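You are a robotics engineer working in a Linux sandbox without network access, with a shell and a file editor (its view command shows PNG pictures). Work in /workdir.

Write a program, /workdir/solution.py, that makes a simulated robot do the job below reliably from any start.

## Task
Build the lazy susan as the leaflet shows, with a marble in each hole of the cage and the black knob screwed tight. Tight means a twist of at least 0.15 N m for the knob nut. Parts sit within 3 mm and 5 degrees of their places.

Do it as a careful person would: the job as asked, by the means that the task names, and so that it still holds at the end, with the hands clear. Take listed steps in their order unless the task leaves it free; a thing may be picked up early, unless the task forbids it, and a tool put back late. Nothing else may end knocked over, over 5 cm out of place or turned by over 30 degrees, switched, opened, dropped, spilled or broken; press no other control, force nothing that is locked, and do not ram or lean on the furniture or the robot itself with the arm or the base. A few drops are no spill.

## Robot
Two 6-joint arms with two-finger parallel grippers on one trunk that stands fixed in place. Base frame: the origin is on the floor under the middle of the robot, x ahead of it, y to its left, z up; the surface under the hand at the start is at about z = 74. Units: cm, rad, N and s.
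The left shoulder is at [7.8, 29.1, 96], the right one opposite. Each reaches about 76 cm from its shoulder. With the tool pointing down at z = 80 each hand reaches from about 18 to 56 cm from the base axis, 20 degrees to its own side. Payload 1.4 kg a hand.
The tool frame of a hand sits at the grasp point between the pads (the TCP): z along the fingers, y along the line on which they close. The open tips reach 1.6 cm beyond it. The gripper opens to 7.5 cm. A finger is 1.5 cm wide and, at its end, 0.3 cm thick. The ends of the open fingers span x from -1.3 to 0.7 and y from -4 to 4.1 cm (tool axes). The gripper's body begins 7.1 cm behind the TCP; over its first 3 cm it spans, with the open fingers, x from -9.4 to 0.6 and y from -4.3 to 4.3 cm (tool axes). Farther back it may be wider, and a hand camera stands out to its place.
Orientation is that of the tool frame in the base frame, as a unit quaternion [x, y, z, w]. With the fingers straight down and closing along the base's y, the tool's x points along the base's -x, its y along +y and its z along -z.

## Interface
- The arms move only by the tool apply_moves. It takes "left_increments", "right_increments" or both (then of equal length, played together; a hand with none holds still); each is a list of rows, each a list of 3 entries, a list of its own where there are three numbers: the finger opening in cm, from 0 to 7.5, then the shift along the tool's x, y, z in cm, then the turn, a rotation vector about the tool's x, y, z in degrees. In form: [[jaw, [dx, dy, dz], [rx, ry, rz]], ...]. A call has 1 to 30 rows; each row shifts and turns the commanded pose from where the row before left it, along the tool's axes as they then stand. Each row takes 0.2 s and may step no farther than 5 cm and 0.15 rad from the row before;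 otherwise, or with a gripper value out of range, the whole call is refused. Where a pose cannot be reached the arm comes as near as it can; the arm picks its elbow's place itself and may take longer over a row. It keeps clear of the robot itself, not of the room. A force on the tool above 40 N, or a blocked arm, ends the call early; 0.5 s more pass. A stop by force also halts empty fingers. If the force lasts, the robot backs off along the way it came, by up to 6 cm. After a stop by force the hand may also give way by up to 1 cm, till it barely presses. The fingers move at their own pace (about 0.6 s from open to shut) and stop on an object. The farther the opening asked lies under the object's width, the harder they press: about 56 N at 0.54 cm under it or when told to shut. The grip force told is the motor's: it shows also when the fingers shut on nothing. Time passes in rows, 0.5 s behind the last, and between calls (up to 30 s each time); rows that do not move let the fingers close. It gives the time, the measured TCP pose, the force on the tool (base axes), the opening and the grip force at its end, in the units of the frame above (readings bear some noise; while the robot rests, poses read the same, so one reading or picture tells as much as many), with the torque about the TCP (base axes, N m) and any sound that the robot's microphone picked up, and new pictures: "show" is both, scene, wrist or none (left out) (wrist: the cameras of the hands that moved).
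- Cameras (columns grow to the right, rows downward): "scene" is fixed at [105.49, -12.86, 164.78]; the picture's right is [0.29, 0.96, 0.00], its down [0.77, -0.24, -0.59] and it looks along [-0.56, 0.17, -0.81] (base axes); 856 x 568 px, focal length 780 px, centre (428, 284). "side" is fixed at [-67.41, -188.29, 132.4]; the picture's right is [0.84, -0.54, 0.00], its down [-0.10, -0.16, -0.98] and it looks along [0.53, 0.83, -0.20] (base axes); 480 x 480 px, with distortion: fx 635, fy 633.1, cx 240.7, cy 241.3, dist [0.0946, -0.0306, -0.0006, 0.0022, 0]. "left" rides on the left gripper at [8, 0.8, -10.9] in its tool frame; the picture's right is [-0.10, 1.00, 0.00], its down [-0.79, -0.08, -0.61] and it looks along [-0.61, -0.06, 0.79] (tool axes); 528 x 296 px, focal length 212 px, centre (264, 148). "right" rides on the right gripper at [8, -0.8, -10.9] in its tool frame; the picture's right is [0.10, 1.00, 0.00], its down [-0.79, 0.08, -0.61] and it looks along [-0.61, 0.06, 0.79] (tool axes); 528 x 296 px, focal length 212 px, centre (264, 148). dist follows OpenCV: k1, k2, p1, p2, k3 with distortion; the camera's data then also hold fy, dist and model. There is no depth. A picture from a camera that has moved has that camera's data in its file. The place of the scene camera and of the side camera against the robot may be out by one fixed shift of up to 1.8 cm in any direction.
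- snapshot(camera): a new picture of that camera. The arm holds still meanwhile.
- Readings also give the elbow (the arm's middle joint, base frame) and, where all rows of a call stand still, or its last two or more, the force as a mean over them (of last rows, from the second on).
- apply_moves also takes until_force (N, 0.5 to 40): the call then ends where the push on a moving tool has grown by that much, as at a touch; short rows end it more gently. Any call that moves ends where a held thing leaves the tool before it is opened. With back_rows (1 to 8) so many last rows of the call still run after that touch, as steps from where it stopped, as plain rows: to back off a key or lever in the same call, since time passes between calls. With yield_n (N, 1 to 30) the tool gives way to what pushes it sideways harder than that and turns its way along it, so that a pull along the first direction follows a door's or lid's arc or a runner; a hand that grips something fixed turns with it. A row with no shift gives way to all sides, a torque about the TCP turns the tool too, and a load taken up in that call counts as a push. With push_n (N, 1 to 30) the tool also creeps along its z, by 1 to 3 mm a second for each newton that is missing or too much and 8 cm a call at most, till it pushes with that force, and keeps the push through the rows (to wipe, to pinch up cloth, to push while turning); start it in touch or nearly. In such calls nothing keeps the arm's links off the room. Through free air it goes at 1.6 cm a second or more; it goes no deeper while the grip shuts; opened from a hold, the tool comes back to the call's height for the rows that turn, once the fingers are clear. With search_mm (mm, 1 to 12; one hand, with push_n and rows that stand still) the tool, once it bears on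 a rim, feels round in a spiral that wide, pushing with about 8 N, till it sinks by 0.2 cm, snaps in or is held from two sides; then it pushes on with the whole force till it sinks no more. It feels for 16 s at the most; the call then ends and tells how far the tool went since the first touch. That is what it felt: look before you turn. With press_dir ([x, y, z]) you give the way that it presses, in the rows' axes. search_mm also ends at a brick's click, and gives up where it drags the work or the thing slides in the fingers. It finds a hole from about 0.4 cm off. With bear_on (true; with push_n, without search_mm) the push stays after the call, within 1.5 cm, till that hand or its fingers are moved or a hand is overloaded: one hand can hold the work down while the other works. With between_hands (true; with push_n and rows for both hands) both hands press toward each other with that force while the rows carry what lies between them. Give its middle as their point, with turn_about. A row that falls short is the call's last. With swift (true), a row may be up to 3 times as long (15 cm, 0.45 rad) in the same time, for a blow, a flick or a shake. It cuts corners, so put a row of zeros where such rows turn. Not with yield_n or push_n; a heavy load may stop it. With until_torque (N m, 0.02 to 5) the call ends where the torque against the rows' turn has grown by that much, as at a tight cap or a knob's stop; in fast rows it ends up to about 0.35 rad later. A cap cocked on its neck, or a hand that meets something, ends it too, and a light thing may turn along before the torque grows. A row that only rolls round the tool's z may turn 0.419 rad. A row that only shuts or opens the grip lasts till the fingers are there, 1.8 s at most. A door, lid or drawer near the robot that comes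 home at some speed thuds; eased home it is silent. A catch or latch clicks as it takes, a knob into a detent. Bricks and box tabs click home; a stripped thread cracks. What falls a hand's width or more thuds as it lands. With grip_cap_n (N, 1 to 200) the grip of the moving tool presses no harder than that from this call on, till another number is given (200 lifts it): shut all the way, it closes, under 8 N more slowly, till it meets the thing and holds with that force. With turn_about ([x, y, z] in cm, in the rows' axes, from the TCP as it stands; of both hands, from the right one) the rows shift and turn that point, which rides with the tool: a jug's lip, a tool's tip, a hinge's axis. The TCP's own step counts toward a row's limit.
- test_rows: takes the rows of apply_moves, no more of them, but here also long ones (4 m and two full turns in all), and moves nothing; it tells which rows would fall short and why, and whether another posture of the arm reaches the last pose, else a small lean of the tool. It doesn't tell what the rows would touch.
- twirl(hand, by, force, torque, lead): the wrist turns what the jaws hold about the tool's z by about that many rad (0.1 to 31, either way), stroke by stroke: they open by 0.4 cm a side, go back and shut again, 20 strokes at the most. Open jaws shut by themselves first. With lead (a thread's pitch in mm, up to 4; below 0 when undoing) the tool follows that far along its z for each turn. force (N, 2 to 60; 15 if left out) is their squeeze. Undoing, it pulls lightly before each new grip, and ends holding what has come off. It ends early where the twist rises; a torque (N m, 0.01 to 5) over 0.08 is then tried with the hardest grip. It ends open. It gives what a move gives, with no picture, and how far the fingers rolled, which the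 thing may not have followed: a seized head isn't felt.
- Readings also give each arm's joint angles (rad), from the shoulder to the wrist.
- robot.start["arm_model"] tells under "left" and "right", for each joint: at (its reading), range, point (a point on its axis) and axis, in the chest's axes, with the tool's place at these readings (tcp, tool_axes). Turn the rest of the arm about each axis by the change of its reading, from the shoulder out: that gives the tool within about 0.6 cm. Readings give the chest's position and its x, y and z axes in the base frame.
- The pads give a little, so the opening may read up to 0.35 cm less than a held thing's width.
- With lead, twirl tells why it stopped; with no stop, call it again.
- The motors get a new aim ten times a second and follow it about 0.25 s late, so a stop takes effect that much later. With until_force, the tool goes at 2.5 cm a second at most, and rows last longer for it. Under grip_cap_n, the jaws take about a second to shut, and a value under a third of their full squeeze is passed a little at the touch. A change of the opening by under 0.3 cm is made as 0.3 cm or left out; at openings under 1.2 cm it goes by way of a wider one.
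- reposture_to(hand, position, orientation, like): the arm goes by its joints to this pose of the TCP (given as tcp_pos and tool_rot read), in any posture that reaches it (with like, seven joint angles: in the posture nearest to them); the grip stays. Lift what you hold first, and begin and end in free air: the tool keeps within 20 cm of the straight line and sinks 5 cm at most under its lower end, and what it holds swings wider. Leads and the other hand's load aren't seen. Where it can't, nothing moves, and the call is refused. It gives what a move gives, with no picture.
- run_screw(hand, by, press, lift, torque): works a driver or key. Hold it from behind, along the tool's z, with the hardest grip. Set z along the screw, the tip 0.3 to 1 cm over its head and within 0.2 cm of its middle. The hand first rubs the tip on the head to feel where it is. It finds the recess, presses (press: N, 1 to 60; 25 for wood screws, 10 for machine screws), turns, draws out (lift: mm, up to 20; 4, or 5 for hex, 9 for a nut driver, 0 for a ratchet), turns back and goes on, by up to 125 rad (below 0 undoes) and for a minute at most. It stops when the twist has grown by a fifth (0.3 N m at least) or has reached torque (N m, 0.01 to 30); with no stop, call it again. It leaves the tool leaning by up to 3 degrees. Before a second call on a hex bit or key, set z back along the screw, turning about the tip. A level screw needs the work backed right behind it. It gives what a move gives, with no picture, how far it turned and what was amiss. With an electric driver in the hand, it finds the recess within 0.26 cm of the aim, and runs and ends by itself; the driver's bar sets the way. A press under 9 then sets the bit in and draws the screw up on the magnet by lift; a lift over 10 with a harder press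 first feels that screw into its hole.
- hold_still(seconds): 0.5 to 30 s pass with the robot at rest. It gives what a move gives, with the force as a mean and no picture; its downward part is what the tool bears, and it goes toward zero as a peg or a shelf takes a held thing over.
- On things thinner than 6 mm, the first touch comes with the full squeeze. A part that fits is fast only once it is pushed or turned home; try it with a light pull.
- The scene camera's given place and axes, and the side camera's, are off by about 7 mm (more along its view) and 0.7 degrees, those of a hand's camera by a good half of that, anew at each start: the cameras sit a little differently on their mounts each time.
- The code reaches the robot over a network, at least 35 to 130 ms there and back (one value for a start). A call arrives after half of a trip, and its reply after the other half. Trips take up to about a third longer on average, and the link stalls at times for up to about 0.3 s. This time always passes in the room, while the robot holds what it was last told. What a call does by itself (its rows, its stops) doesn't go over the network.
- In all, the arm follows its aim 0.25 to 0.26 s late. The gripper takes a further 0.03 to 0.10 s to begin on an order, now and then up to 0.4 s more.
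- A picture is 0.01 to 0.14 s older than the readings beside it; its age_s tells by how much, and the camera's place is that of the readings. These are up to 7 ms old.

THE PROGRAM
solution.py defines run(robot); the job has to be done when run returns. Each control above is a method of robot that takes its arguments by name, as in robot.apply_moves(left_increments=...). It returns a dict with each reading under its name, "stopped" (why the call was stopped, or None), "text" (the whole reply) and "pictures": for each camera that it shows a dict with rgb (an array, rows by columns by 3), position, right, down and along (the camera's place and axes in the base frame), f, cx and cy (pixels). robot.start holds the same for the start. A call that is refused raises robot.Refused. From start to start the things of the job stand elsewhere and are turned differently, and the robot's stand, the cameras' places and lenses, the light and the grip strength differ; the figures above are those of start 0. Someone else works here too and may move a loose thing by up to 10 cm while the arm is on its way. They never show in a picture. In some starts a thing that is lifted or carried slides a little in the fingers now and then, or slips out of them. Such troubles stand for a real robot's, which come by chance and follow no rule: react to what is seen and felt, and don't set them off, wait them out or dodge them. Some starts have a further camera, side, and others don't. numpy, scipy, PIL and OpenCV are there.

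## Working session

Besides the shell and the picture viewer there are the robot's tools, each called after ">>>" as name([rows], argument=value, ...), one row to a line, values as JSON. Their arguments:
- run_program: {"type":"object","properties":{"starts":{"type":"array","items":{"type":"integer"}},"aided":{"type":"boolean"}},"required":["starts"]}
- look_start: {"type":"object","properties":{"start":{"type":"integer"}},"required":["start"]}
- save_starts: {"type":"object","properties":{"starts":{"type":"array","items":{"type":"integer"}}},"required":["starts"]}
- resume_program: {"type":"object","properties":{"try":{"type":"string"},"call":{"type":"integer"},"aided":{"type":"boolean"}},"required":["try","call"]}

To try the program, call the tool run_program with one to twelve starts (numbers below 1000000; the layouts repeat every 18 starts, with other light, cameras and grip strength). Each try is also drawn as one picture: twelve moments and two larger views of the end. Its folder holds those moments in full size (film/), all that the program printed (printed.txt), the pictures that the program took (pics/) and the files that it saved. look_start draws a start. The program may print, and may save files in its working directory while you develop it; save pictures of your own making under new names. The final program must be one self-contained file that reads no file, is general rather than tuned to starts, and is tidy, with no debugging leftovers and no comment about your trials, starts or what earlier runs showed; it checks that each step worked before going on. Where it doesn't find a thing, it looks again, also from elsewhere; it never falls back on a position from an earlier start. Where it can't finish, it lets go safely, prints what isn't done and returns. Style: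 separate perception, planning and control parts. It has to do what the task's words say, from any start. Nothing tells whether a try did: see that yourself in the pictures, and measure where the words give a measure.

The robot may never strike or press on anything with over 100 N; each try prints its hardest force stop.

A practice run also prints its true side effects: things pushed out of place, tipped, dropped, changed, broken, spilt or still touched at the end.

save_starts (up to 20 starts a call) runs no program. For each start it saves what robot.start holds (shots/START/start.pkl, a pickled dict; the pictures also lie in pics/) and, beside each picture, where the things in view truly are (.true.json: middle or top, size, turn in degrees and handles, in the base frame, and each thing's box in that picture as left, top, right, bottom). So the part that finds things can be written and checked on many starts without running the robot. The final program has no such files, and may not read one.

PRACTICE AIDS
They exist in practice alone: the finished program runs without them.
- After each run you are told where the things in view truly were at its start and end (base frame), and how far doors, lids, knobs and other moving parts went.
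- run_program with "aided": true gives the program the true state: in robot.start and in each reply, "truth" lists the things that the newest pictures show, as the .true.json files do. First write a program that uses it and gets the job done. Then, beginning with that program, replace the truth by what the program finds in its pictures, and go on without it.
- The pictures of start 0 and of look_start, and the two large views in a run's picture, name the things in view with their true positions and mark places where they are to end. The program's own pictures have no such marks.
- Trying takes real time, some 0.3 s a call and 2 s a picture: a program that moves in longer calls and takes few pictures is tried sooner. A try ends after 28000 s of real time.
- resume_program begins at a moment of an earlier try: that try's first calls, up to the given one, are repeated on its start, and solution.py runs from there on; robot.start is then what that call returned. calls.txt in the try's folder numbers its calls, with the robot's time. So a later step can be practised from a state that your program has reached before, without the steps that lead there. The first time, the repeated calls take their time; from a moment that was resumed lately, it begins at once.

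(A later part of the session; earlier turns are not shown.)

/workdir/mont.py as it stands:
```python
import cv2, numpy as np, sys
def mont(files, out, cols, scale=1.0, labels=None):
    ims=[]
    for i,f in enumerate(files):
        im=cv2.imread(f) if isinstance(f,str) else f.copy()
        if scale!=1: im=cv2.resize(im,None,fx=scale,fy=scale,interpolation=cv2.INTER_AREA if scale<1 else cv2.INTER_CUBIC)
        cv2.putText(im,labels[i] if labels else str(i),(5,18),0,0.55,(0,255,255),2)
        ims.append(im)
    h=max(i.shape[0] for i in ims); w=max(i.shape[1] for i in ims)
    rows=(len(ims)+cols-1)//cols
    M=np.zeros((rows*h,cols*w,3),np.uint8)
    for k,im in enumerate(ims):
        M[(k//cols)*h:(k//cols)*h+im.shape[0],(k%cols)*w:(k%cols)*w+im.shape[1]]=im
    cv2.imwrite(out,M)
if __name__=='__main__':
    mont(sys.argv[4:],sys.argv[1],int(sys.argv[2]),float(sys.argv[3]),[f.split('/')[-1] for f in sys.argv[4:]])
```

```bash
cd /workdir && cat src/e_planning.py src/f_control.py
```

```text
# ---------------------------------------------------------------- planning

CRUISE_Z = TABLE_Z + BOLT_TIP + 1.8
FARTHEST = 68.0

# Views for learning an arm's errors: yaw from the bearing, tilt, side lean (degrees), aim to the side, distance.
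CALIBRATION_VIEWS = [(0, 15, 0, 0, 33), (40, 10, 0, 0, 31), (30, 15, 0, -0.5, 31), (15, 15, 20, 0, 30),
                     (0, 35, 0, 0, 31), (-15, 15, -20, 0, 30), (-30, 15, 0, 0.5, 31), (-65, 0, 0, 0, 27),
                     (0, 0, 0, 0, 25)]
# Where to look for a bare place, from the middle of the table's near part.
SITE_VIEWS = [(0, -12, 0), (0, 12, 0), (-8, 0, 0)]
# Two rounds of views over the table: bearing (degrees), distance from the arm's foot, tilt (degrees).
SURVEY_ROUNDS = [[(-28, 23, 0), (-22, 39, 4), (25, 39, 4), (32, 23, 0)],
                 [(45, 32, 5), (0, 46, 15), (-50, 34, 5), (0, 20, -10)]]


def lowest(tool, opening, load=None):
    """The height of the lowest point of the fingers and of what they hold."""
    points = apply(tool, np.concatenate(Fingers(opening).corners))
    if load:
        rim = load.shape.radius * circle(ALONG_X, ALONG_Y, 1, 1)[0]
        points = np.r_[points, apply(tool @ load.pose, rim)]
    return points[:, 2].min()


def backed(tool, distance):
    return tool @ make_pose([0, 0, -distance])


def gripping(thing, axes):
    """The tool pose with these axes that grips a thing."""
    grip = thing.shape.grip
    tool = make_pose(apply(thing.pose, grip.height * UP) - axes @ [-0.05, 0, grip.depth], axes)
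    too_low = thing.pose[2, 3] + grip.floor - lowest(tool, grip.opening)
    return backed(tool, max(too_low, 0) / -axes[2, 2])


def surface_points(things):
    """Points on the upper rims of the things' solids."""
    rims = [apply(thing.pose, solid.outer * circle(ALONG_X, ALONG_Y, solid.outer, 0.5)[0] + solid.high * UP)
            for thing in things for solid in thing.shape.solids]
    return np.concatenate([np.zeros((0, 3)), *rims])


def collides(tool, opening, points, margin):
    """Whether any of the points lies within a margin beside the fingers, the gripper's body or its camera."""
    x, y, z = apply(inverse(tool), points).T
    front = np.interp(z, [-4.4, 0.7, 1.6], [-4.6, -1.2, -0.3])
    thickness = np.interp(z, [-6, -4, -1.4, 1.6], [3.6, 1.8, 0.7, 0.3])
    beside = abs(y) - opening / 2
    finger = (z < 1.6) & (x > front - margin) & (x < 0.7 + margin) & (beside > -margin) & (beside < thickness + margin)
    body = (z < margin - 7.1) & (x > -9.4 - margin) & (x < 0.7 + margin) & (abs(y) < 4.5 + margin)
    camera = np.linalg.norm([x - 8, y, z + 10.9], axis=0) < 3 + margin
    return (finger | body | camera).any()


def finger_clutter(view, tool, thing):
    """How much the picture shows where the fingertips would come down beside a thing."""
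    beside = thing.shape.grip.opening / 2 + np.array([-0.3, 0.0, 0.3, 0.6])
    tips = [[x, side * y, z] for side in (-1, 1) for y in beside for z, front in ((1.5, -0.7), (0.8, -1.3), (0, -1.9))
            for x in np.linspace(front, 0.9, 9)]
    points = apply(tool, tips)
    ball = thing._replace(shape=Shape("", [Solid(0, thing.shape.radius, 0, thing.shape.height)], []))
    return (view.clutter(points) * ~view.hides(points, [ball], 0.2)).mean()


def plan_grasp(model, thing, obstacles=(), view=None, failed_yaws=()):
    """The tool pose for gripping a thing that is within reach and clearest of what lies around; else None."""
    bearing, points, options = model.bearing(thing.pose[:3, 3]), surface_points(obstacles), []
    small = thing.shape in (MARBLE, WASHER, KNOB)
    for swing in np.arange(-105, 106, 15) * DEG if small else np.array([-15, 0, 15]) * DEG:
        for tilt in np.arange(0, 49, 4) * DEG:
            sideways = thing.shape is MARBLE and tilt < 17 * DEG
            tool = gripping(thing, tool_axes(bearing, tilt, swing) if sideways else tool_axes(bearing + swing, tilt))
            if model.reaches(raised(tool, 2.5)):
                cost = 0.06 * abs(swing) + 0.15 * tilt + 0.2 * tilt * abs(swing)
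                cost += sum(weight * collides(tool, thing.shape.grip.opening, points, margin)
                            for margin, weight in ((0.1, 1.0), (0.5, 0.1), (1.0, 0.03)))
                cost += sum(0.5 * np.cos(yaw_of(tool) - yaw) ** 8 for yaw in failed_yaws)
                cost += sum(0.3 * (not model.clears_body(backed(tool, distance))) for distance in (0, 9.5))
                options.append((cost + (finger_clutter(view, tool, thing) if view and small else 0), tool))
                break
    return min(options, key=lambda option: option[0])[1] if options else None


def carrying(load, target, yaw):
    """The tool pose, of about this yaw, that brings a held part to the target pose."""
    spin = yaw - yaw_of(target @ inverse(load.pose))
    return target @ upright(0, spin) @ inverse(load.pose)


def pulled_in(model, pose):
    """The pose, drawn toward the arm's foot as far as it takes to be within reach."""
    inward = -model.outward(pose[:3, 3])
    return next((p for p in (moved(pose, k * inward) for k in range(9)) if model.reaches(p, 0.7)), pose)


def glide(start, goal):
    """Poses along a straight line, turning about the vertical the way that doesn't wind the wrist up."""
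    spin = yaw_of(goal) - yaw_of(start)
    rest = difference(moved(goal, 0, -spin * UP), start)
    count = int(max(np.linalg.norm(rest[:3]) / 3.0, abs(spin) / 0.13, np.linalg.norm(rest[3:]) / 0.13)) + 1
    return [moved(moved(start, f * rest[:3], f * rest[3:]), 0, f * spin * UP) for f in np.arange(1, count + 1) / count]


def route(model, start, goal, opening, load, height):
    """Poses that go up to a clear height, across and down to the goal."""
    ends = [pulled_in(model, raised(pose, max(height - lowest(pose, opening, load), 0))) for pose in (start, goal)]
    across = [raised(pose, max(height - lowest(pose, opening, load), 0)) for pose in glide(*ends)]
    return glide(start, ends[0]) + across + glide(ends[1], goal)


def viewpoint(model, target, swing, tilt, lean, aside, distance):
    """A tool pose from which the camera shows the target above the fingers; None if there is none in reach."""
    for k in (0, 1, -1, 2, -2, 3, -3, 4):
        axes = tool_axes(model.bearing(target) + swing * DEG, (tilt + 6 * k) * DEG) @ rotation([lean * DEG, 0, 0])
        eye = target - (distance + 2 * max(k, 0)) * axes @ model.mount[:3, :3] @ unit(np.array([aside, -0.25, 1]))
        tool = make_pose(eye - axes @ model.mount[:3, 3], axes)
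        if lowest(tool, 7.5) > CRUISE_Z and model.clears_body(tool) and model.reaches(tool):
            return tool
    return None


def survey_poses(model, views):
    poses = [make_pose(model.foot * [1, 1, 0] + rotation(bearing * DEG * UP) @ [distance, 0, TABLE_Z + 21],
                       tool_axes(bearing * DEG, tilt * DEG)) for bearing, distance, tilt in views]
    return [pose for pose in poses if model.clears_body(pose) and model.reaches(pose, 0.5)]


def rest_pose(model, centre):
    """A pose out of the other hand's way, from which the camera shows the place of the work."""
    place = np.array([27.0, centre[1] + 33 * np.sign(model.foot[1]), TABLE_Z + 23])
    yaw = model.bearing(place) + np.clip(heading(centre - place) - model.bearing(place), -70 * DEG, 70 * DEG)
    return make_pose(place, tool_axes(yaw, 22 * DEG))


def choose_site(views, base, feet):
    """A bare place on the table for the base, where both hands reach it from straight above."""
    spots = grid((ALONG_X, 14, 0.25), (ALONG_Y, 14, 0.25))
    radii = np.linalg.norm(spots, axis=1)
    weights = np.interp(radii, [10.3, 10.4, 14], [0.05, 0.004, 0])

    def cost(site):
        points = site + spots
        shown = np.array([view.shows(points, dark=True) & ~view.hides(points, [base], 1.2) for view in views])
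        clutter = (0.01 + (shown * [view.clutter(points) for view in views]).sum(0)) / (0.1 + shown.sum(0))
        clutter *= apart(points.T, base.pose[:3, 3]) > 11
        distances = np.array([apart(site, foot) for foot in feet])
        return weights @ clutter + 0.1 * (np.maximum(distances - 39, 0) ** 2).sum()

    middle = np.mean(feet, 0) * [1, 1, 0] + [29, 0, TABLE_Z]
    return min(middle + grid((ALONG_X, 5, 1), (ALONG_Y, 12, 1.5)), key=cost)


# ---------------------------------------------------------------- control

TOUCH_N = 10.0
STIFFNESS = 30.0  # N for each cm that the command lies beyond a touch
OUT_OF_REACH = "out of reach"


def askew(turn):
    """Whether a turn that is missing matters to a round part."""
    return np.linalg.norm(turn * [1, 1, 0.4]) > 1.3 * DEG


class Mishap(Exception):
    """A step went wrong in a way that another attempt may mend."""


class Hand:
    """Moves one arm to true poses, works its fingers and takes its pictures."""

    def __init__(self, robot, side):
        self.robot, self.side, self.reply = robot, side, robot.start
        picture = robot.start["pictures"][side]
        axes = Rotation.from_matrix(np.array([picture["right"], picture["down"], picture["along"]]).T).as_matrix()
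        self.given_mount = inverse(self.reading) @ make_pose(picture["position"], axes)
        self.model = ArmModel(robot.start, side, self.given_mount)
        self.mounts = []
        self.aim, self.opening = self.reading, min(self.read("grip_width"), 7.5)
        self.load = self.taken_at = self.stop = None

    def read(self, name):
        return self.reply[f"{self.side}_{name}"]

    @property
    def reading(self):
        return make_pose(self.read("tcp_pos"), Rotation.from_quat(self.read("tool_rot")).as_matrix())

    @property
    def joints(self):
        return np.array(self.read("joint angles"))[JOINTS]

    @property
    def pose(self):
        return self.model.true_tool(self.joints, self.reading)

    @property
    def push(self):
        """How hard the tool presses down."""
        return self.reply.get(f"{self.side}_mean force", self.read("ft_force"))[2]

    def send(self, aims=(), still=1, step=3.0, **options):
        """Commands these poses, then some still rows; returns why the arm stopped early, if it did."""
        rows = []
        for aim in aims:
            change = difference(aim, self.aim)
            count = int(max(np.linalg.norm(change[:3]) / step, np.linalg.norm(change[3:]) / 0.145)) + 1
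            for _ in range(count):
                shift, turn = (change / count).reshape(2, 3)
                axes = self.aim[:3, :3]
                rows.append([self.opening, (shift @ axes).tolist(), (turn @ axes / DEG).tolist()])
                self.aim = moved(self.aim, shift, turn)
        rows += [[self.opening, [0, 0, 0], [0, 0, 0]]] * still
        for first in range(0, len(rows), 30):
            self.reply = self.robot.apply_moves(**{f"{self.side}_increments": rows[first:first + 30]}, **options)
            self.stop = self.reply["stopped"] or (OUT_OF_REACH if OUT_OF_REACH in self.reply["text"] else None)
            if self.stop:
                self.aim = self.reading
                break
        if self.load and self.read("grip_width") < 0.6 * self.load.shape.grip.width:
            name, self.load = self.load.shape.name, None
            raise Mishap(f"the {name} slipped out of the fingers")
        return self.stop

    def follow(self, poses, **options):
        """Goes through true poses, keeping the lead that the command has over the arm."""
        aims, joints = [], self.joints
        for pose in poses:
            reading, joints = self.model.as_read(pose, joints)
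            if joints is None:
                raise Mishap(f"a pose is out of the {self.side} arm's reach")
            aims.append(moved(self.aim, *difference(reading, self.reading).reshape(2, 3)))
        return self.send(aims, **options)

    def move(self, goal, **options):
        if self.follow(glide(self.pose, goal), **options) and not self.is_near(goal):
            raise Mishap(f"the {self.side} arm stopped: {self.stop}")

    def travel(self, goal, height=CRUISE_Z):
        """Goes to a pose over everything that is lower than the height."""
        for _ in range(2):
            poses = route(self.model, self.pose, goal, self.read("grip_width"), self.load, height)
            if not self.follow(poses, step=3.2) or self.is_near(goal):
                return
            if self.stop != OUT_OF_REACH:
                break
        raise Mishap(f"the {self.side} arm stopped: {self.stop}")

    def is_near(self, goal):
        """Whether the arm, at the edge of its reach, has got near enough to a pose."""
        return self.stop == OUT_OF_REACH and np.linalg.norm(difference(goal, self.pose)[:3]) < 3

    @property
    def foot(self):
        """The pose that fine moves steer, in the tool frame: that of the held part, or else the tool's own."""
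        return self.load.pose if self.load else np.eye(4)

    def miss(self, goal):
        return difference(goal @ self.foot, self.pose @ self.foot)

    def swing(self, shift):
        return self.model.swing(self.joints, (self.reading @ self.foot)[:3, 3], shift)

    def nudge(self, shift, turn=(0, 0, 0), step=1.0):
        return self.send([moved(self.aim @ self.foot, shift, turn) @ inverse(self.foot)], step=step)

    def creep(self, shift):
        """Shifts by the big joints alone: they follow finely, whereas those of the wrist stick and slip."""
        return self.nudge(shift, self.swing(shift), step=0.5)

    def settle(self, goal, tolerance=0.1):
        """Works off what the soft joints leave between the tool and a goal close by."""
        for _ in range(7):
            shift, turn = self.miss(goal).reshape(2, 3)
            if np.linalg.norm(shift) < tolerance and not askew(turn) or self.push > TOUCH_N:
                break
            if askew(turn - self.swing(shift)):
                self.nudge(0.9 * shift, 0.8 * turn)
            else:
                self.creep(0.9 * shift)

    def advance(self, goal, direction=-UP, step=0.5, force=TOUCH_N, finely=False):
        """Steps along a line to the goal, or till the tool presses with this force; returns the way left."""
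        for _ in range(40):
            shift, turn = self.miss(goal).reshape(2, 3)
            left = shift @ direction
            if left < 0.05 or self.push > force or self.stop not in (None, OUT_OF_REACH):
                break
            across, along = 0.6 * (shift - left * direction), min(step, left + 0.03) * direction
            if finely:
                self.creep(across + along)
            else:
                self.nudge(across + along, self.swing(across) + 0.6 * turn * askew(turn), step=0.4)
        return left

    def ease(self):
        """Takes the push off the tool without lifting it."""
        for _ in range(5):
            if self.push < 5:
                break
            self.nudge(min((self.push - 2) / (1.3 * STIFFNESS), 0.5) * UP)

    def open(self, opening):
        self.load = None
        if opening != self.opening:
            self.opening = opening
            self.send(still=3)

    def shut(self, force):
        """Closes the fingers; returns how wide they stay."""
        self.opening = 0.0
        self.send(still=3, grip_cap_n=force)
        return self.read("grip_width")

    def look(self, learn_mount=False):
        """A view from where the hand is; open fingers in it can tell where the camera sits against them."""
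        self.send(show="wrist")
        if not self.load and np.linalg.norm(difference(self.aim, self.reading)[3:]) > 2 * DEG:
            self.aim = self.reading
        picture, opening = self.reply["pictures"][self.side], self.read("grip_width")
        mount = measure_mount(picture, opening, self.given_mount) if learn_mount else None
        if mount is not None:
            self.mounts.append(difference(mount, self.given_mount))
            self.model.mount = moved(self.given_mount, *np.median(self.mounts, 0).reshape(2, 3))
        camera, slope = self.model.correct(self.joints, self.reading)
        doubt = slope @ self.model.covariance @ slope.T + spread(0.1, 0.1, 0.2 * DEG, 0.2 * DEG)
        return View(picture, camera, doubt, self.pose, opening)

    def carried(self):
        """What the fingers hold, in the base frame."""
        return [self.load._replace(pose=self.pose @ self.load.pose)] if self.load else []
```

```bash
cd /workdir && sed -n 1,320p src/g_job.py
```

```text
# ---------------------------------------------------------------- the job

# How high over the table each part's foot meets the post that it fits closely.
ENTRIES = {BUSH: BOLT_TIP, CAGE: 7.5, TOP: 7.5, WASHER: BOLT_TIP, KNOB: BOLT_TIP}
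# Offsets from a post's axis to try in turn; each list follows a fresh measurement.
PROBES = [[radius * rotation(2 * np.pi * k / count * UP)[0] for radius, count in rings for k in range(count)]
          for rings in ([(0, 2), (0.18, 5)], [(0, 1), (0.15, 4), (0.32, 9)], [(0, 1), (0.22, 6), (0.45, 12)])]
THREAD_START, THREAD_PITCH = 9.15, 0.125
STROKE_FROM, STROKE_TO = 36 * DEG, -72 * DEG
# In N m: about what the wrist's friction reads as, and how far beyond that the knob is turned.
FREE_TWIST, TIGHT_TWIST = 0.08, 0.35
ATTEMPTS = 5


class Unfinished(Exception):
    """The job can't be carried on."""


class Job:
    """Knows what lies where and what is built so far, and takes the leaflet's steps in turn."""

    def __init__(self, robot):
        self.hands = [Hand(robot, side) for side in ("right", "left")]
        self.loose, self.parts, self.filled, self.failed_yaws = [], [], [], []
        self.stack = self.site = self.watched = None
        self.busy, self.knob_on = self.hands[0], False
        self.centre = np.mean([hand.model.foot for hand in self.hands], 0) * [1, 1, 0] + [34, 0, TABLE_Z]
        self.landmarks = 0

    def steps(self):
        return [("setting the base within reach", self.place_base),
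                ("the bush on the bolt", lambda: self.add(BUSH)),
                ("the cage on the bush", lambda: self.add(CAGE)),
                ("a marble in each hole", self.fill_cage),
                ("the top on the marbles", lambda: self.add(TOP)),
                ("the washer on the bolt", lambda: self.add(WASHER)),
                ("the knob screwed tight", self.fasten_knob)]

    # Hands

    def other(self, hand):
        return self.hands[hand is self.hands[0]]

    def nearest(self, thing):
        return min(self.hands, key=lambda hand: apart(hand.model.foot, thing.pose[:3, 3]))

    def rest(self, hand):
        goal = rest_pose(hand.model, self.stack.pose[:3, 3] if self.stack else self.centre)
        if np.linalg.norm(difference(goal, hand.pose)[:3]) > 4:
            hand.travel(goal)

    def work_with(self, hand):
        self.rest(self.other(hand))
        return hand

    def let_go(self):
        """Puts back what a hand still holds and draws the hands up."""
        for hand in self.hands:
            try:
                if hand.load:
                    self.put_back(hand)
            except Mishap as further:
                print(f"Also: {further}.")
            if hand.opening == 0:
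                hand.open(6.5)
            rise = CRUISE_Z - lowest(hand.pose, hand.opening)
            if rise > 1:
                hand.nudge(2 * UP)
                hand.nudge((rise - 2) * UP, step=3.0)

    def withdraw(self):
        self.let_go()
        for hand in self.hands:
            try:
                self.rest(hand)
            except Mishap as mishap:
                print(f"Also: {mishap}.")

    def put_back(self, hand):
        thing, grasp = hand.load, hand.taken_at
        hand.travel(raised(grasp, 2.5))
        hand.advance(raised(grasp, -0.3))
        self.release(hand)
        self.loose.append(at_rest(thing._replace(pose=grasp @ thing.pose), 0.5))

    # Finding things

    def is_loose(self, thing):
        """Whether a sighting is of something within reach that isn't seated in the stack."""
        place = thing.pose[:3, 3]
        if apart(self.nearest(thing).model.foot, place) > FARTHEST:
            return False
        if not self.stack:
            return True
        if apart(place, self.stack.pose[:3, 3]) < BASE.radius and place[2] < TABLE_Z + 1.3:
            return False
        seats = [apply(self.stack.pose, [*hole, 0]) for hole in [(0, 0), *self.filled]]
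        return min(apart(place, seat) for seat in seats) > 1.8

    def note(self, thing):
        twins = [other for other in self.loose if other.shape is thing.shape
                 and apart(other.pose[:3, 3], thing.pose[:3, 3]) < 1.6 * thing.shape.radius]
        if all(thing.support > twin.support for twin in twins):
            self.forget(twins)
            self.loose.append(at_rest(thing, 0.5))

    def forget(self, things):
        self.loose = [thing for thing in self.loose if not any(thing is other for other in things)]

    def survey(self, hand, views, shapes):
        """Looks over the table, and over what is built on the base, for things of these shapes."""
        self.work_with(hand).open(7.5)
        for pose in survey_poses(hand.model, views):
            hand.travel(pose)
            view, blockers = hand.look(), [self.stack] if self.stack else []
            for shape in shapes:
                place = view.eye * [1, 1, 0] + 18 * hand.model.outward(view.eye) + (TABLE_Z + 0.5) * UP
                found = scan(view, shape, place, 42, blockers=blockers)
                if self.parts and shape.radius < 2:
                    deck = SEATS[TOP] + 1.2 if TOP in self.parts else 2.4
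                    found += scan(view, shape, apply(self.stack.pose, deck * UP), 9)
                for thing in filter(self.is_loose, found):
                    self.note(thing)

    def candidates(self, shape):
        """Yields the places where such a part may lie, the likeliest first, and looks round for more."""
        searches = [(hand, views) for views in SURVEY_ROUNDS for hand in (self.busy, self.other(self.busy))]
        for search in [None, *searches]:
            if search:
                self.survey(*search, [shape])
            least = 0.0 if search is searches[-1] else 0.7
            while likely := [thing for thing in self.loose if thing.shape is shape and thing.support > least]:
                best = max(likely, key=lambda thing: thing.support)
                self.forget([best])
                yield best

    def obstacles(self):
        return [thing for thing in self.loose if thing.support > 0.7] + ([self.stack] if self.stack else [])

    def see_stack(self, hand, view, stack, reach=12.0):
        """The stack as a view shows it, standing on the table about where it was; None if it doesn't show."""
        pose = upright(np.r_[stack.pose[:2, 3], TABLE_Z], heading(stack.pose[:3, 0]))
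        guess = Thing(assembly(self.parts, self.filled), pose, spread(0.3, 0.05, 0.2 * DEG, 10 * DEG))
        return find_again(view, guess, reach, hand.carried() + self.other(hand).carried())

    def search_stack(self, hand):
        for looker in (hand, self.other(hand)):
            self.rest(looker)
        for looker in (self.other(hand), hand):
            found = self.see_stack(looker, looker.look(), self.stack, 24.0)
            if found:
                self.stack = found
                return
        raise Mishap("the stack isn't to be seen")

    def is_astray(self):
        return apart(self.stack.pose[:3, 3], self.site) > 3

    def go_over_stack(self, hand, pose_over, anywhere=False):
        """Brings a hand to its pose over the stack, which has to be on its site; returns the view from there."""
        for _ in range(5):
            if self.is_astray() and not anywhere:
                self.restore_stack(self.other(hand))
                self.work_with(hand)
            hand.travel(pose_over(), CRUISE_Z - 1)
            view, before = hand.look(), self.stack
            found = self.see_stack(hand, view, before)
            if not found:
                self.search_stack(hand)
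                continue
            self.stack = found
            if apart(found.pose[:3, 3], before.pose[:3, 3]) < 2:
                return view
        raise Mishap("the stack isn't where it was seen")

    def restore_stack(self, hand):
        """Carries a stack that has been moved back to its site, by the end of its bolt."""
        def grasp():
            pose = plan_grasp(hand.model, self.stack)
            if pose is None:
                raise Mishap("the stack is out of reach")
            return pose

        self.work_with(hand).open(BASE.grip.opening)
        self.stack = self.stack._replace(shape=assembly(self.parts, self.filled))
        self.go_over_stack(hand, lambda: backed(grasp(), 7), anywhere=True)
        self.grasp(hand, at_rest(self.stack), grasp())
        hand.move(raised(hand.pose, 2), step=0.4)
        self.set_on_site(hand, 1.0)

    def set_on_site(self, hand, clearance):
        """Carries the base, with what is on it, this high over the table to the site and sets it down."""
        goal = moved(hand.taken_at, (self.site - (hand.taken_at @ hand.load.pose)[:3, 3]) * [1, 1, 0])
        hand.travel(raised(goal, 2), TABLE_Z + clearance)
        if hand.advance(raised(goal, -1.5), step=0.5, force=4) > 3:
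            raise Mishap("the base came down on something")
        pose = upright(self.site, heading((hand.pose @ hand.load.pose)[:3, 0]))
        self.stack = Thing(assembly(self.parts, self.filled), pose, spread(1, 0.05, DEG, 5 * DEG))
        self.release(hand)

    def calibrate(self, hand, base):
        """Learns an arm's errors from views of the base; returns the base as that arm then sees it."""
        self.work_with(hand).open(7.5)
        seen, self.landmarks = 0, self.landmarks + 1
        for viewing in CALIBRATION_VIEWS:
            pose = viewpoint(hand.model, apply(base.pose, 2 * UP), *viewing)
            if pose is None:
                continue
            hand.travel(pose)
            view = hand.look(learn_mount=True)
            found = find_again(view, base._replace(covariance=spread(0.7 if seen else 2, 0.05, 0.1 * DEG, DEG)))
            if not found:
                continue
            self.landmarks += seen > 1 and apart(found.pose[:3, 3], base.pose[:3, 3]) > 2.5
            in_camera = inverse(view.camera) @ found.pose
            hand.model.learn(Sighting(hand.joints, hand.reading, in_camera, found.covariance, self.landmarks))
            place = apply(hand.pose @ hand.model.mount, in_camera[:3, 3])
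            base, seen = at_rest(found._replace(pose=upright(np.r_[place[:2], TABLE_Z]))), seen + 1
        if seen < 4:
            raise Mishap("the base didn't show in enough views")
        return base

    # Picking up and putting down

    def inspect(self, thing):
        """Looks at a candidate from near by; returns the hand, the thing and its grasp, or None if it isn't there."""
        for _ in range(3):
            hand = self.nearest(thing)
            grasp = plan_grasp(hand.model, thing, self.obstacles())
            if grasp is None:
                return None
            self.work_with(hand).open(thing.shape.grip.opening)
            hand.travel(backed(grasp, 9.5))
            view, before = hand.look(), thing
            thing = find_again(view, before, wanted=self.is_loose)
            if not thing:
                return None
            self.forget([other for other in self.loose if apart(other.pose[:3, 3], thing.pose[:3, 3]) < 1.5])
            thing = at_rest(thing)
            if apart(thing.pose[:3, 3], before.pose[:3, 3]) < 2.5:
                grasp = plan_grasp(hand.model, thing, self.obstacles(), view, self.failed_yaws)
                return None if grasp is None else (hand, thing, grasp)
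        return None

    def grasp(self, hand, thing, grasp, blockers=()):
        """Closes the fingers on a thing that has just been seen from near by."""
        grip, name = thing.shape.grip, thing.shape.name
        if abs(yaw_of(grasp) - yaw_of(hand.pose)) > 10 * DEG:
            hand.move(backed(grasp, 7))
        hand.move(backed(grasp, 3.3), step=1.5)
        seen = recognise(hand.look(), thing, blockers)
        if not seen:
            self.loose.append(thing)
            raise Mishap(f"the {name} is no longer where it was")
        thing = at_rest(seen)
        grasp = gripping(thing, grasp[:3, :3])
        hand.settle(backed(grasp, 2.8), 0.25)
        if hand.advance(grasp, grasp[:3, 2], 0.8) > 0.4:
            self.failed_yaws.append(yaw_of(grasp))
            self.loose.append(thing)
            raise Mishap(f"the fingers met something beside the {name}")
        hand.ease()
        if abs(hand.shut(grip.force) - grip.width) > 0.35:
            self.loose.append(thing)
            raise Mishap(f"the fingers didn't close on the {name}")
        held = inverse(hand.pose) @ thing.pose
        held[1, 3] -= apply(held, grip.height * UP)[1]
        hand.load, hand.taken_at, self.failed_yaws, self.busy = thing._replace(pose=held), hand.pose, [], hand

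    def fetch(self, shape, prepare=None):
        """Finds such a part and lifts it; returns the hand that holds it."""
        for thing in self.candidates(shape):
            if prepare:
                prepare(thing)
            found = self.inspect(thing)
            if found:
                hand = found[0]
                self.grasp(*found)
                hand.move(raised(hand.pose, 2.5), step=0.6)
                return hand
        raise Unfinished(f"no {shape.name} is to be found within reach")

    def release(self, hand, opening=None):
        hand.ease()
        hand.open(opening or hand.load.shape.grip.opening)
        hand.move(raised(hand.pose, 2.5), step=1.0)

    def check_load(self, hand, view):
        load = measure_load(view, hand.load)
        if not load and hand.load.shape is not MARBLE:
            raise Mishap(f"the {hand.load.shape.name} doesn't sit right in the fingers")
        hand.load = load or hand.load

    # The steps

    def repeat(self, attempt, count=ATTEMPTS):
        """Makes attempts till one tells that its step is done."""
        for _ in range(count):
            try:
                if attempt():
                    return
            except Mishap as mishap:
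                print(f"Trying again: {mishap}.")
                self.let_go()
        raise Unfinished(f"{count} attempts weren't enough")

    def place_base(self):
        for hand in self.hands:
            hand.open(7.5)
            self.rest(hand)
        self.repeat(self.move_base)
        self.repeat(self.learn_site)
        for hand in self.hands[::-1]:
            self.survey(hand, SURVEY_ROUNDS[0], list(SEATS))

    def move_base(self):
        """Carries the base by its bolt to where both hands can work over it."""
        base = next(self.candidates(BASE), None)
        if not base:
            raise Unfinished("no base is to be found within reach")
```

```bash
cd /workdir && sed -n 320,620p src/g_job.py
```

```text
            raise Unfinished("no base is to be found within reach")
        hand = self.nearest(base)
        if not hand.model.sightings:
            base = self.calibrate(hand, base)
        views = []
        for offset in SITE_VIEWS:
            hand.travel(viewpoint(hand.model, self.centre + offset, 0, 12, 0, 0, 35))
            views.append(hand.look())
        self.site = choose_site(views, base, [each.model.foot for each in self.hands])
        self.loose = [base]
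        self.set_on_site(self.fetch(BASE), 5.5)
        return True

    def learn_site(self):
        """Calibrates both arms on the base where it now stands, and ties their frames together there."""
        first, second = self.busy, self.other(self.busy)
        by_first = self.stack = self.calibrate(first, self.stack._replace(shape=BASE))
        self.stack = self.calibrate(second, by_first)
        again = self.see_stack(first, self.work_with(first).look(), by_first)
        if not again or apart(again.pose[:3, 3], by_first.pose[:3, 3]) > 1.5:
            raise Mishap("the base didn't stay where it was")
        second.model.origin += (by_first.pose - self.stack.pose)[:3, 3]
        self.stack = by_first
        return True

    def over_bolt(self, hand, load, height):
        """The tool pose that holds a part over the bolt with its foot at this height over the table."""
        yaw = hand.model.bearing(self.stack.pose[:3, 3]) + (STROKE_FROM if load.shape is KNOB else 0)
        return carrying(load, self.stack.pose @ make_pose(height * UP), yaw)

    def preview(self, thing):
        """Measures the stack with an empty hand from where a wide part will hide it, and from the other hand."""
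        hand = self.nearest(thing)
        grasp = plan_grasp(hand.model, thing)
        if grasp is not None:
            load = thing._replace(pose=inverse(grasp) @ thing.pose)
            self.work_with(hand).open(7.5)
            self.go_over_stack(hand, lambda: self.over_bolt(hand, load, BOLT_TIP + 1.8))
            self.watched = self.see_stack(self.other(hand), self.other(hand).look(), self.stack)

    def line_up(self, hand):
        """Holds the part over the bolt, with both freshly measured."""
        def hover():
            return self.over_bolt(hand, hand.load, BOLT_TIP + 1.8)

        if hand.load.shape.radius < 2:
            view = self.go_over_stack(hand, hover)
        else:
            hand.travel(hover(), CRUISE_Z - 1)
            watcher, before = self.other(hand), self.watched or self.stack
            self.watched = self.see_stack(watcher, watcher.look(), before, 18.0) or before
            shift = (self.watched.pose - before.pose)[:3, 3] * [1, 1, 0]
            if np.linalg.norm(shift) > 0.25:
                self.stack = self.stack._replace(pose=moved(self.stack.pose, shift))
                if self.is_astray():
                    raise Mishap("the stack has been moved")
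                hand.move(hover())
            view = hand.look()
        if hand.load.shape is KNOB:
            # From higher up, the top's dark rim lies right behind the knob's outline.
            hand.settle(self.over_bolt(hand, hand.load, BOLT_TIP + 0.8), 0.2)
            view = hand.look()
        self.check_load(hand, view)

    def foot_height(self, hand):
        return (hand.pose @ hand.load.pose)[2, 3] - self.stack.pose[2, 3]

    def probe(self, hand, rim, offset):
        """Lowers the held part at the end of its post, this far off the axis; returns where its foot stops."""
        def at(height):
            return moved(self.over_bolt(hand, hand.load, rim + height), offset)

        hand.settle(at(0.4), 0.07)
        hand.advance(at(-0.35), step=0.2, force=9, finely=True)
        hand.advance(at(-0.9), step=0.25, force=9)
        return self.foot_height(hand)

    def lift_off(self, hand):
        hand.creep((0.45 + max(hand.push, 0) / STIFFNESS) * UP)

    def thread(self, hand):
        """Gets the held part's hole onto its post, probing round about if it comes down on the post's end."""
        part = hand.load.shape
        for offsets in PROBES:
            rim, depth = ENTRIES[part], 0.6
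            self.line_up(hand)
            hand.settle(self.over_bolt(hand, hand.load, BOLT_TIP + 1.2), 0.2)
            hand.advance(self.over_bolt(hand, hand.load, rim + 0.5))
            if part is KNOB:
                # The knob sinks too little for the camera's height to tell, so the bolt's end is felt first.
                rim, depth = self.probe(hand, rim, 0.7 * hand.pose[:3, 1] * [1, 1, 0]), 0.25
                self.lift_off(hand)
            for offset in offsets:
                height = self.probe(hand, rim, offset)
                if height < rim - depth:
                    return
                if height > rim + 0.7:
                    break
                self.lift_off(hand)
            hand.move(raised(hand.pose, BOLT_TIP + 1.5 - self.foot_height(hand)), step=0.6)
        raise Mishap(f"the {part.name} didn't go onto its post")

    def press_home(self, hand):
        """Slides the part down its post and lets go; where it catches, it is lifted, set straight and shifted."""
        part = hand.load.shape
        for offset, firmest in zip(PROBES[0][1:], range(24, 36, 2)):
            goal = raised(hand.pose, SEATS[part] - 0.3 - self.foot_height(hand))
            if hand.advance(raised(goal, 0.8), force=firmest if part is CAGE else 20) < 0.3:
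                hand.advance(goal, step=0.3, force=firmest + 4 if part is CAGE else TOUCH_N)
                break
            self.lift_off(hand)
            hand.load = measure_load(hand.look(), hand.load) or hand.load
            hand.settle(moved(self.over_bolt(hand, hand.load, self.foot_height(hand)), 0.6 * offset), 0.07)
        place = (hand.pose @ hand.load.pose)
        self.stack = self.stack._replace(pose=upright(np.r_[place[:2, 3], TABLE_Z], heading(place[:3, 0])))
        self.release(hand)

    def on_post(self, view, part):
        """The part as it shows on the stack's axis, seated or higher up; None if it isn't there."""
        post = self.stack._replace(shape=assembly([BUSH] if part in (CAGE, TOP) else []))
        doubt = spread(0.1, 0.35, (3 if part.radius > 2 else 0.5) * DEG, 10 * DEG)
        guesses = [Thing(part, self.stack.pose @ make_pose(height * UP), doubt)
                   for height in np.arange(SEATS[part], BOLT_TIP + 0.5, 1.0)]
        found = [thing for thing in (recognise(view, guess, [post]) for guess in guesses) if thing]
        return max(found, key=lambda thing: thing.support, default=None)

    def overlook(self, hand):
        """A pose from which a hand sees the whole stack."""
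        pose = viewpoint(hand.model, apply(self.stack.pose, 4 * UP), 0, 8, 0, 0, 25)
        if pose is None:
            raise Mishap(f"the stack is out of the {hand.side} hand's reach")
        return pose

    def add(self, part):
        """Sets a part on the stack and sees that it sits in its place."""
        tried = False

        def attempt():
            nonlocal tried
            seen = None
            if tried:
                hand = self.work_with(self.busy)
                hand.open(part.grip.opening)
                hand.travel(self.overlook(hand))
                seen = self.on_post(hand.look(), part)
            if seen and seen.pose[2, 3] - TABLE_Z < SEATS[part] + 0.4:
                below = upright(np.r_[seen.pose[:2, 3], TABLE_Z], heading(seen.pose[:3, 0]))
                self.parts.append(part)
                self.stack = Thing(assembly(self.parts, self.filled), below, self.stack.covariance)
                return True
            tried = True
            if seen:
                post = self.stack._replace(shape=assembly([BUSH] if part in (CAGE, TOP) else []))
                self.grasp(hand, at_rest(seen), plan_grasp(hand.model, seen), [post])
            else:
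                hand = self.fetch(part, self.preview if part.radius > 2 else None)
                self.thread(hand)
            self.press_home(hand)
            return False

        self.repeat(attempt, ATTEMPTS + 1)

    def fill_cage(self):
        self.repeat(self.add_marble, len(HOLES) + 2 * ATTEMPTS)

    def count_marbles(self, hand):
        hand.open(7.5)
        view = self.go_over_stack(hand, lambda: self.overlook(hand))
        self.filled = filled_holes(view, self.stack, self.filled)
        self.stack = self.stack._replace(shape=assembly(self.parts, self.filled))

    def add_marble(self):
        """Counts the marbles in the cage, and adds one if a hole is empty."""
        self.count_marbles(self.work_with(self.busy))
        if len(self.filled) == len(HOLES):
            return True
        hand = self.fetch(MARBLE)
        hole = max((hole for hole in HOLES if hole not in self.filled),
                   key=lambda hole: apart(apply(self.stack.pose, [*hole, 0]), hand.model.foot))

        def marble_at(hole, height):
            return Thing(MARBLE, self.stack.pose @ make_pose([*hole, height]), None)

        def drop_pose():
            neighbours = [marble_at(other, SEATS[MARBLE]) for other in self.filled]
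            pose = plan_grasp(hand.model, marble_at(hole, SEATS[CAGE] + 0.71), [self.stack, *neighbours])
            if pose is None:
                raise Mishap("a hole of the cage is out of reach")
            return pose

        counted = self.stack
        self.check_load(hand, self.go_over_stack(hand, lambda: raised(drop_pose(), 8.5)))
        if abs(difference(self.stack.pose, counted.pose)[5]) > 15 * DEG:
            raise Mishap("the cage has turned since its marbles were counted")
        pose = drop_pose()
        miss = marble_at(hole, 0).pose[:3, 3] - apply(pose @ hand.load.pose, [0, 0, MARBLE.height / 2])
        pose = moved(pose, miss * [1, 1, 0])
        hand.move(raised(pose, 2.5), step=1.5)
        hand.settle(raised(pose, 2.2), 0.2)
        hand.advance(pose, step=0.8)
        hand.settle(pose, 0.15)
        if np.linalg.norm(hand.miss(pose)[:2]) > 0.6:
            raise Mishap("the marble didn't get over its hole")
        self.release(hand, 3.2)
        self.filled.append(hole)
        return False

    def fasten_knob(self):
        self.repeat(self.screw_knob)
        self.parts.append(KNOB)

    def screw_knob(self):
        """Sets the knob on the bolt unless it stands there, and turns it stroke by stroke till it is tight."""
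        hand, knob = self.busy, None
        if self.knob_on:
            knob = self.on_post(self.go_over_stack(self.work_with(hand), lambda: self.overlook(hand)), KNOB)
        if knob:
            height = knob.pose[2, 3] - self.stack.pose[2, 3]
            hand.open(6.5)
            hand.travel(raised(self.knob_grip(hand, height, STROKE_TO), 4))
            hand.move(self.knob_grip(hand, height, STROKE_TO), step=1.0)
        else:
            hand, height = self.fetch(KNOB), THREAD_START
            self.thread(hand)
            hand.ease()
            self.knob_on = True
        twists = [FREE_TWIST] * 3
        for _ in range(36):
            if not hand.load:
                self.regrip_knob(hand, height)
            tight = self.stroke(hand, twists)
            hand.open(6.5)
            height = max(height + THREAD_PITCH * (STROKE_TO - STROKE_FROM) / (2 * np.pi), SEATS[KNOB])
            if tight:
                hand.move(raised(hand.pose, 4), step=1.0)
                knob = self.on_post(self.go_over_stack(hand, lambda: self.overlook(hand)), KNOB)
                return knob is not None and knob.pose[2, 3] - self.stack.pose[2, 3] < SEATS[KNOB] + 0.5
        raise Mishap("the knob doesn't get tight")

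    def knob_grip(self, hand, height, swing):
        knob = Thing(KNOB, levelled(self.stack.pose @ make_pose(height * UP)), None)
        return gripping(knob, tool_axes(hand.model.bearing(knob.pose[:3, 3]) + swing, 0))

    def regrip_knob(self, hand, height):
        """Turns the open hand back, a little too far so that the joints' play is taken up, and grips again."""
        hand.move(self.knob_grip(hand, height, STROKE_FROM + 20 * DEG))
        hand.move(self.knob_grip(hand, height, STROKE_FROM + 10 * DEG))
        knob = Thing(KNOB, self.stack.pose @ make_pose(height * UP), None)
        stack = recognise(hand.look(), at_rest(self.stack), [knob])
        if not stack:
            raise Mishap("the stack isn't where it was")
        self.stack = stack
        grasp = self.knob_grip(hand, height, STROKE_FROM)
        hand.move(grasp)
        hand.settle(grasp, 0.2)
        if abs(hand.shut(KNOB.grip.force) - KNOB.grip.width) > 0.35:
            raise Mishap("the fingers didn't close on the knob")

    def stroke(self, hand, twists):
        """Turns the gripped knob clockwise as far as a stroke goes; returns whether it got tight."""
        start, axis = hand.pose, make_pose(apply(self.stack.pose, BOLT_TIP * UP))
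        if hand.load:
            axis, hand.load = make_pose((start @ hand.load.pose)[:3, 3]), None

        def turned(angle):
            return axis @ upright(THREAD_PITCH * angle / (2 * np.pi) * UP, angle) @ inverse(axis) @ start

        for part in np.split(np.arange(1, 19) / 18 * (STROKE_TO - STROKE_FROM), 3):
            stop = hand.follow([turned(angle) for angle in part], still=2, until_torque=0.3)
            twists.append(hand.read("torque")[2])
            free = np.median(twists)
            if stop or twists[-1] > free + 0.6 * TIGHT_TWIST:
                for _ in range(8):
                    if hand.read("torque")[2] > free + TIGHT_TWIST:
                        break
                    hand.follow([turned(yaw_of(hand.pose) - yaw_of(start) - 2 * DEG)], still=2)
                if hand.read("torque")[2] > free + 0.7 * TIGHT_TWIST:
                    return True
        return False


def run(robot):
    job = Job(robot)
    steps = job.steps()
    try:
        while steps:
            steps[0][1]()
            steps.pop(0)
        print("The lazy susan is built.")
    except (Unfinished, Mishap, robot.Refused) as reason:
        print(f"Stopped: {reason}. Not done: {', '.join(name for name, _ in steps)}.")
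    job.withdraw()
```

```bash
cd /workdir && cat build.py lv.py rf.py; ls; ls runs runs/026*
```

```text
import glob,sys
code=''.join(open(f).read() for f in sorted(glob.glob('src/*.py')))
if 'final' not in sys.argv: code+='\n\n'+open('dev.py').read()
for a in sys.argv[1:]:
    if a.endswith('.py'): code+='\n\n'+open(a).read()
open('solution.py','w').write(code);compile(code,'solution.py','exec');print(len(code.split('\n')),'lines')
import pickle,glob,time,json,sys
exec(''.join(open(f).read() for f in sorted(glob.glob('src/*.py'))))
from mont import mont
np.set_printoptions(precision=2,suppress=True,linewidth=200)
SH={s.name:s for s in (BASE,BUSH,CAGE,MARBLE,TOP,WASHER,KNOB)}
NAMES={'turntable base':BASE,'bush':BUSH,'marble cage':CAGE,'marble':MARBLE,'turntable top':TOP,'thick washer':WASHER,'knob nut':KNOB}
_L={}
def log(run):
    if run not in _L: _L[run]=pickle.load(open(sorted(glob.glob(f'runs/{run}*'))[0]+'/log.pkl','rb'))
    return _L[run]
def getview(run,i):
    e=log(run)['views'][i];rgb=cv2.imdecode(e['jpg'],1)
    v=View(dict(rgb=rgb,f=e['f'],cx=e['cx'],cy=e['cy']),e['camera'],e['doubt'],e['tool'],e['opening']);v.raw=rgb;v.e=e;v.index=i;return v
def unplain(x):
    if isinstance(x,tuple) and x and isinstance(x[0],str) and x[0]=='S':
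        if x[1] in SH and len(x[3])==len(SH[x[1]].features): return SH[x[1]]
        return Shape(x[1],[Solid(*s) for s in x[2]],[globals()[n](*f) for n,f in x[3]],x[4] and Paint(*x[4]),None,x[5])
    if isinstance(x,tuple) and x and isinstance(x[0],str) and x[0]=='T': return Thing(unplain(x[1]),*x[2:])
    if isinstance(x,list): return [unplain(y) for y in x]
    return x
def fits(run,i): return [(n,unplain(a),{q:unplain(x) for q,x in k.items()},unplain(r)) for j,n,a,k,r in log(run)['fits'] if j==i]
def truepose(t): return upright(np.array(t['centre'])-[0,0,t['size'][2]/2],t['yaw']*DEG)
def overlay(v,things,c=None,half=None,w=528,h=None,gain=1.0):
    if c is None: z=w/528;h=int(296*z);A=np.array([[z,0,0.],[0,z,0]])
    else: z=w/2/half;h=h or int(w*.8);A=np.array([[z,0,w/2-z*c[0]],[0,z,h/2-z*c[1]]])
    im=cv2.warpAffine(np.uint8(255*(v.raw[:,:,::-1]/255.)**gain),A,(w,h),flags=cv2.INTER_CUBIC)
    for t in things:
        o,px,n=v.edges(t.shape,t.pose,2.5,());k=v.shows(o.points,t.shape.silhouette);o,px,n=subset(o,k),px[k],n[k]
        if len(px):
            off,con=v.find_edges(px,n,o.tones,1.5)
            for p,f,k in zip(px,off,con): cv2.circle(im,tuple(np.int32(np.round(A@np.r_[p,1]))),1 if z>1.5 else 0,(0,255,0) if abs(f)<.8 and k>.05 else (0,0,255),-1)
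    return im
def results(run,i):
    v=getview(run,i);out=[]
    for n,a,k,r in fits(run,i):
        for x in (r if isinstance(r,list) else [r] if r else []):
            out.append(x._replace(pose=v.tool@x.pose) if n=='measure_load' else x)
    return v,out
def zoom(v,t,things,w=400,half=None,gain=1.0):
    c=v.project(apply(t.pose,[0,0,t.shape.height/2]));half=half or min(max(26,1.35*max(t.shape.radius,t.shape.height/1.6)/v.pixel_size(t.pose[:3,3])),230)
    return overlay(v,things,c,half,w,gain=gain)
if __name__=='__main__':
    # lv.py run mode cols idx...   mode: f full, z zoom on last fit, r raw zoom
    run,mode,cols=sys.argv[1:4];ims=[];labs=[]
    for s in sys.argv[4:]:
        r,i=s.split(':') if ':' in s else (run,s)
        v,ts=results(r,int(i))
        ims.append(overlay(v,ts,w=int(mode[1:] or 528)) if mode[0]=='f' or not ts else zoom(v,ts[-1],ts if mode[0]=='z' else [],int(mode[1:] or 400)));labs.append(s+' '+v.e['tag'][:24])
    H=max(i.shape[0] for i in ims);W=max(i.shape[1] for i in ims)
    ims=[cv2.copyMakeBorder(i,0,H-i.shape[0],0,W-i.shape[1],0) for i in ims]
    mont(ims,'v/lv.png',int(cols),1,labs)
"""re-run logged fits of one shape with the current code: rf.py runs shape"""
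from lv import *
import os
def refit(run,name,tags=None):
    L=log(run);out=[]
    for j,n,a,k,r in L['fits']:
        if n=='scan' or a[0][1][1]!=name or (tags and L['views'][j]['tag'].split('<')[0] not in tags): continue
        a=unplain(a);k={q:unplain(x) for q,x in k.items() if x is not None};v=getview(run,j);a[0]=a[0]._replace(shape=SH.get(name,a[0].shape))
        if n=='find_again': n='recognise';a=a[:1]+a[2:3];k={}
        r2=globals()[n](v,*a,**k);f=lambda r:r and (r._replace(pose=v.tool@r.pose) if n=='measure_load' else r)
        out.append((j,n,v,f(unplain(r)),f(r2)))
    return out
def dz(v,t):
    if not t: return np.nan
    nm={s.name:k for k,s in NAMES.items()}[t.shape.name];ts=[x for x in v.e['truth'] if x['name']==nm]
    if not ts: return np.nan
    c=apply(t.pose,[0,0,t.shape.height/2]);x=min(ts,key=lambda x:np.linalg.norm(c-x['centre']));return c[2]-x['centre'][2]
if __name__=='__main__':
    for d in sorted(glob.glob(f'runs/{sys.argv[1]}*')):
        run=os.path.basename(d)
        print(run,' | '.join('%d%s %.2f,%.2f>%.2f,%.2f'%(j,n[0],dz(v,a),a.support if a else 0,dz(v,b),b.support if b else 0) for j,n,v,a,b in refit(run,sys.argv[2],sys.argv[3:]) if a or b))
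b1.py
b2.py
b3.py
ba.pkl
ba.py
ba2.pkl
ba2.py
ba3.py
build.py
cal0.py
cal0_data.py
dev.py
e1.py
e2.py
e3.py
e4.py
e5.py
e6.py
e7.py
e8.py
e9.py
ed.py
fb.py
fitshape.py
j1.py
jt.py
kin.py
ld.py
lv.py
mock.py
mont.py
p1.py
p2.py
p3.py
p4.py
pics
pj.py
pv.py
rf.py
runs
s.sh
shots
show.sh
sol_023_dev.py
solution.py
src
src_025
st.py
st2.py
st3.py
st4.py
st5.py
start0
t1.py
t2.py
t3.py
t4.py
t5.py
t6.py
t7.py
t8.py
t9.py
t_lib.py
v
vis.py
w1.py
x2.py
x_catch.py
xlib.py
runs:
002_start0
003_start0
003_start10
003_start6
004_start0
005_start0
006_start0
007_start0
008_start0
009_start0
010_start0
011_start0
012_start0
013_start0
014_start0
015_start0
016_start0
017_start0
018_start0
018_start1
018_start2
018_start3
019_start1
019_start2
020_start1
021_start10
021_start11
021_start4
021_start5
021_start6
021_start7
021_start8
021_start9
022_start11
022_start12
022_start13
022_start14
022_start15
022_start16
022_start17
022_start22
022_start23
022_start26
023_start11
023_start12
023_start13
023_start14
023_start15
023_start16
023_start17
023_start18
024_start1009
024_start1010
024_start1011
024_start1012
024_start1013
024_start1014
024_start1015
024_start1016
024_start1017
024_start1018
025_start1010
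025_start1012
025_start1015
025_start1016
025_start1017
025_start13
026_start2016
026_start2017
026_start2018
026_start2019
026_start2020
026_start2021
026_start2022
026_start2023
026_start2027
026_start2028
026_start2029
026_start2030

runs/026_start2016:
calls.txt
film
film.png
log.pkl
pics
printed.txt
say.txt
solution.py

runs/026_start2017:
calls.txt
film
film.png
log.pkl
pics
printed.txt
say.txt
solution.py

runs/026_start2018:
calls.txt
film
film.png
log.pkl
pics
printed.txt
say.txt
solution.py

runs/026_start2019:
calls.txt
film
film.png
log.pkl
pics
printed.txt
say.txt
solution.py

runs/026_start2020:
calls.txt
film
film.png
log.pkl
pics
printed.txt
say.txt
solution.py

runs/026_start2021:
calls.txt
film
film.png
log.pkl
pics
printed.txt
say.txt
solution.py

runs/026_start2022:
calls.txt
film
film.png
log.pkl
pics
printed.txt
say.txt
solution.py

runs/026_start2023:
calls.txt
film
film.png
log.pkl
pics
printed.txt
say.txt
solution.py

runs/026_start2027:
calls.txt
film
film.png
log.pkl
pics
printed.txt
say.txt
solution.py

runs/026_start2028:
calls.txt
film
film.png
log.pkl
pics
printed.txt
say.txt
solution.py

runs/026_start2029:
calls.txt
film
film.png
log.pkl
pics
printed.txt
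say.txt
solution.py

runs/026_start2030:
calls.txt
film
film.png
log.pkl
pics
printed.txt
say.txt
solution.py
```

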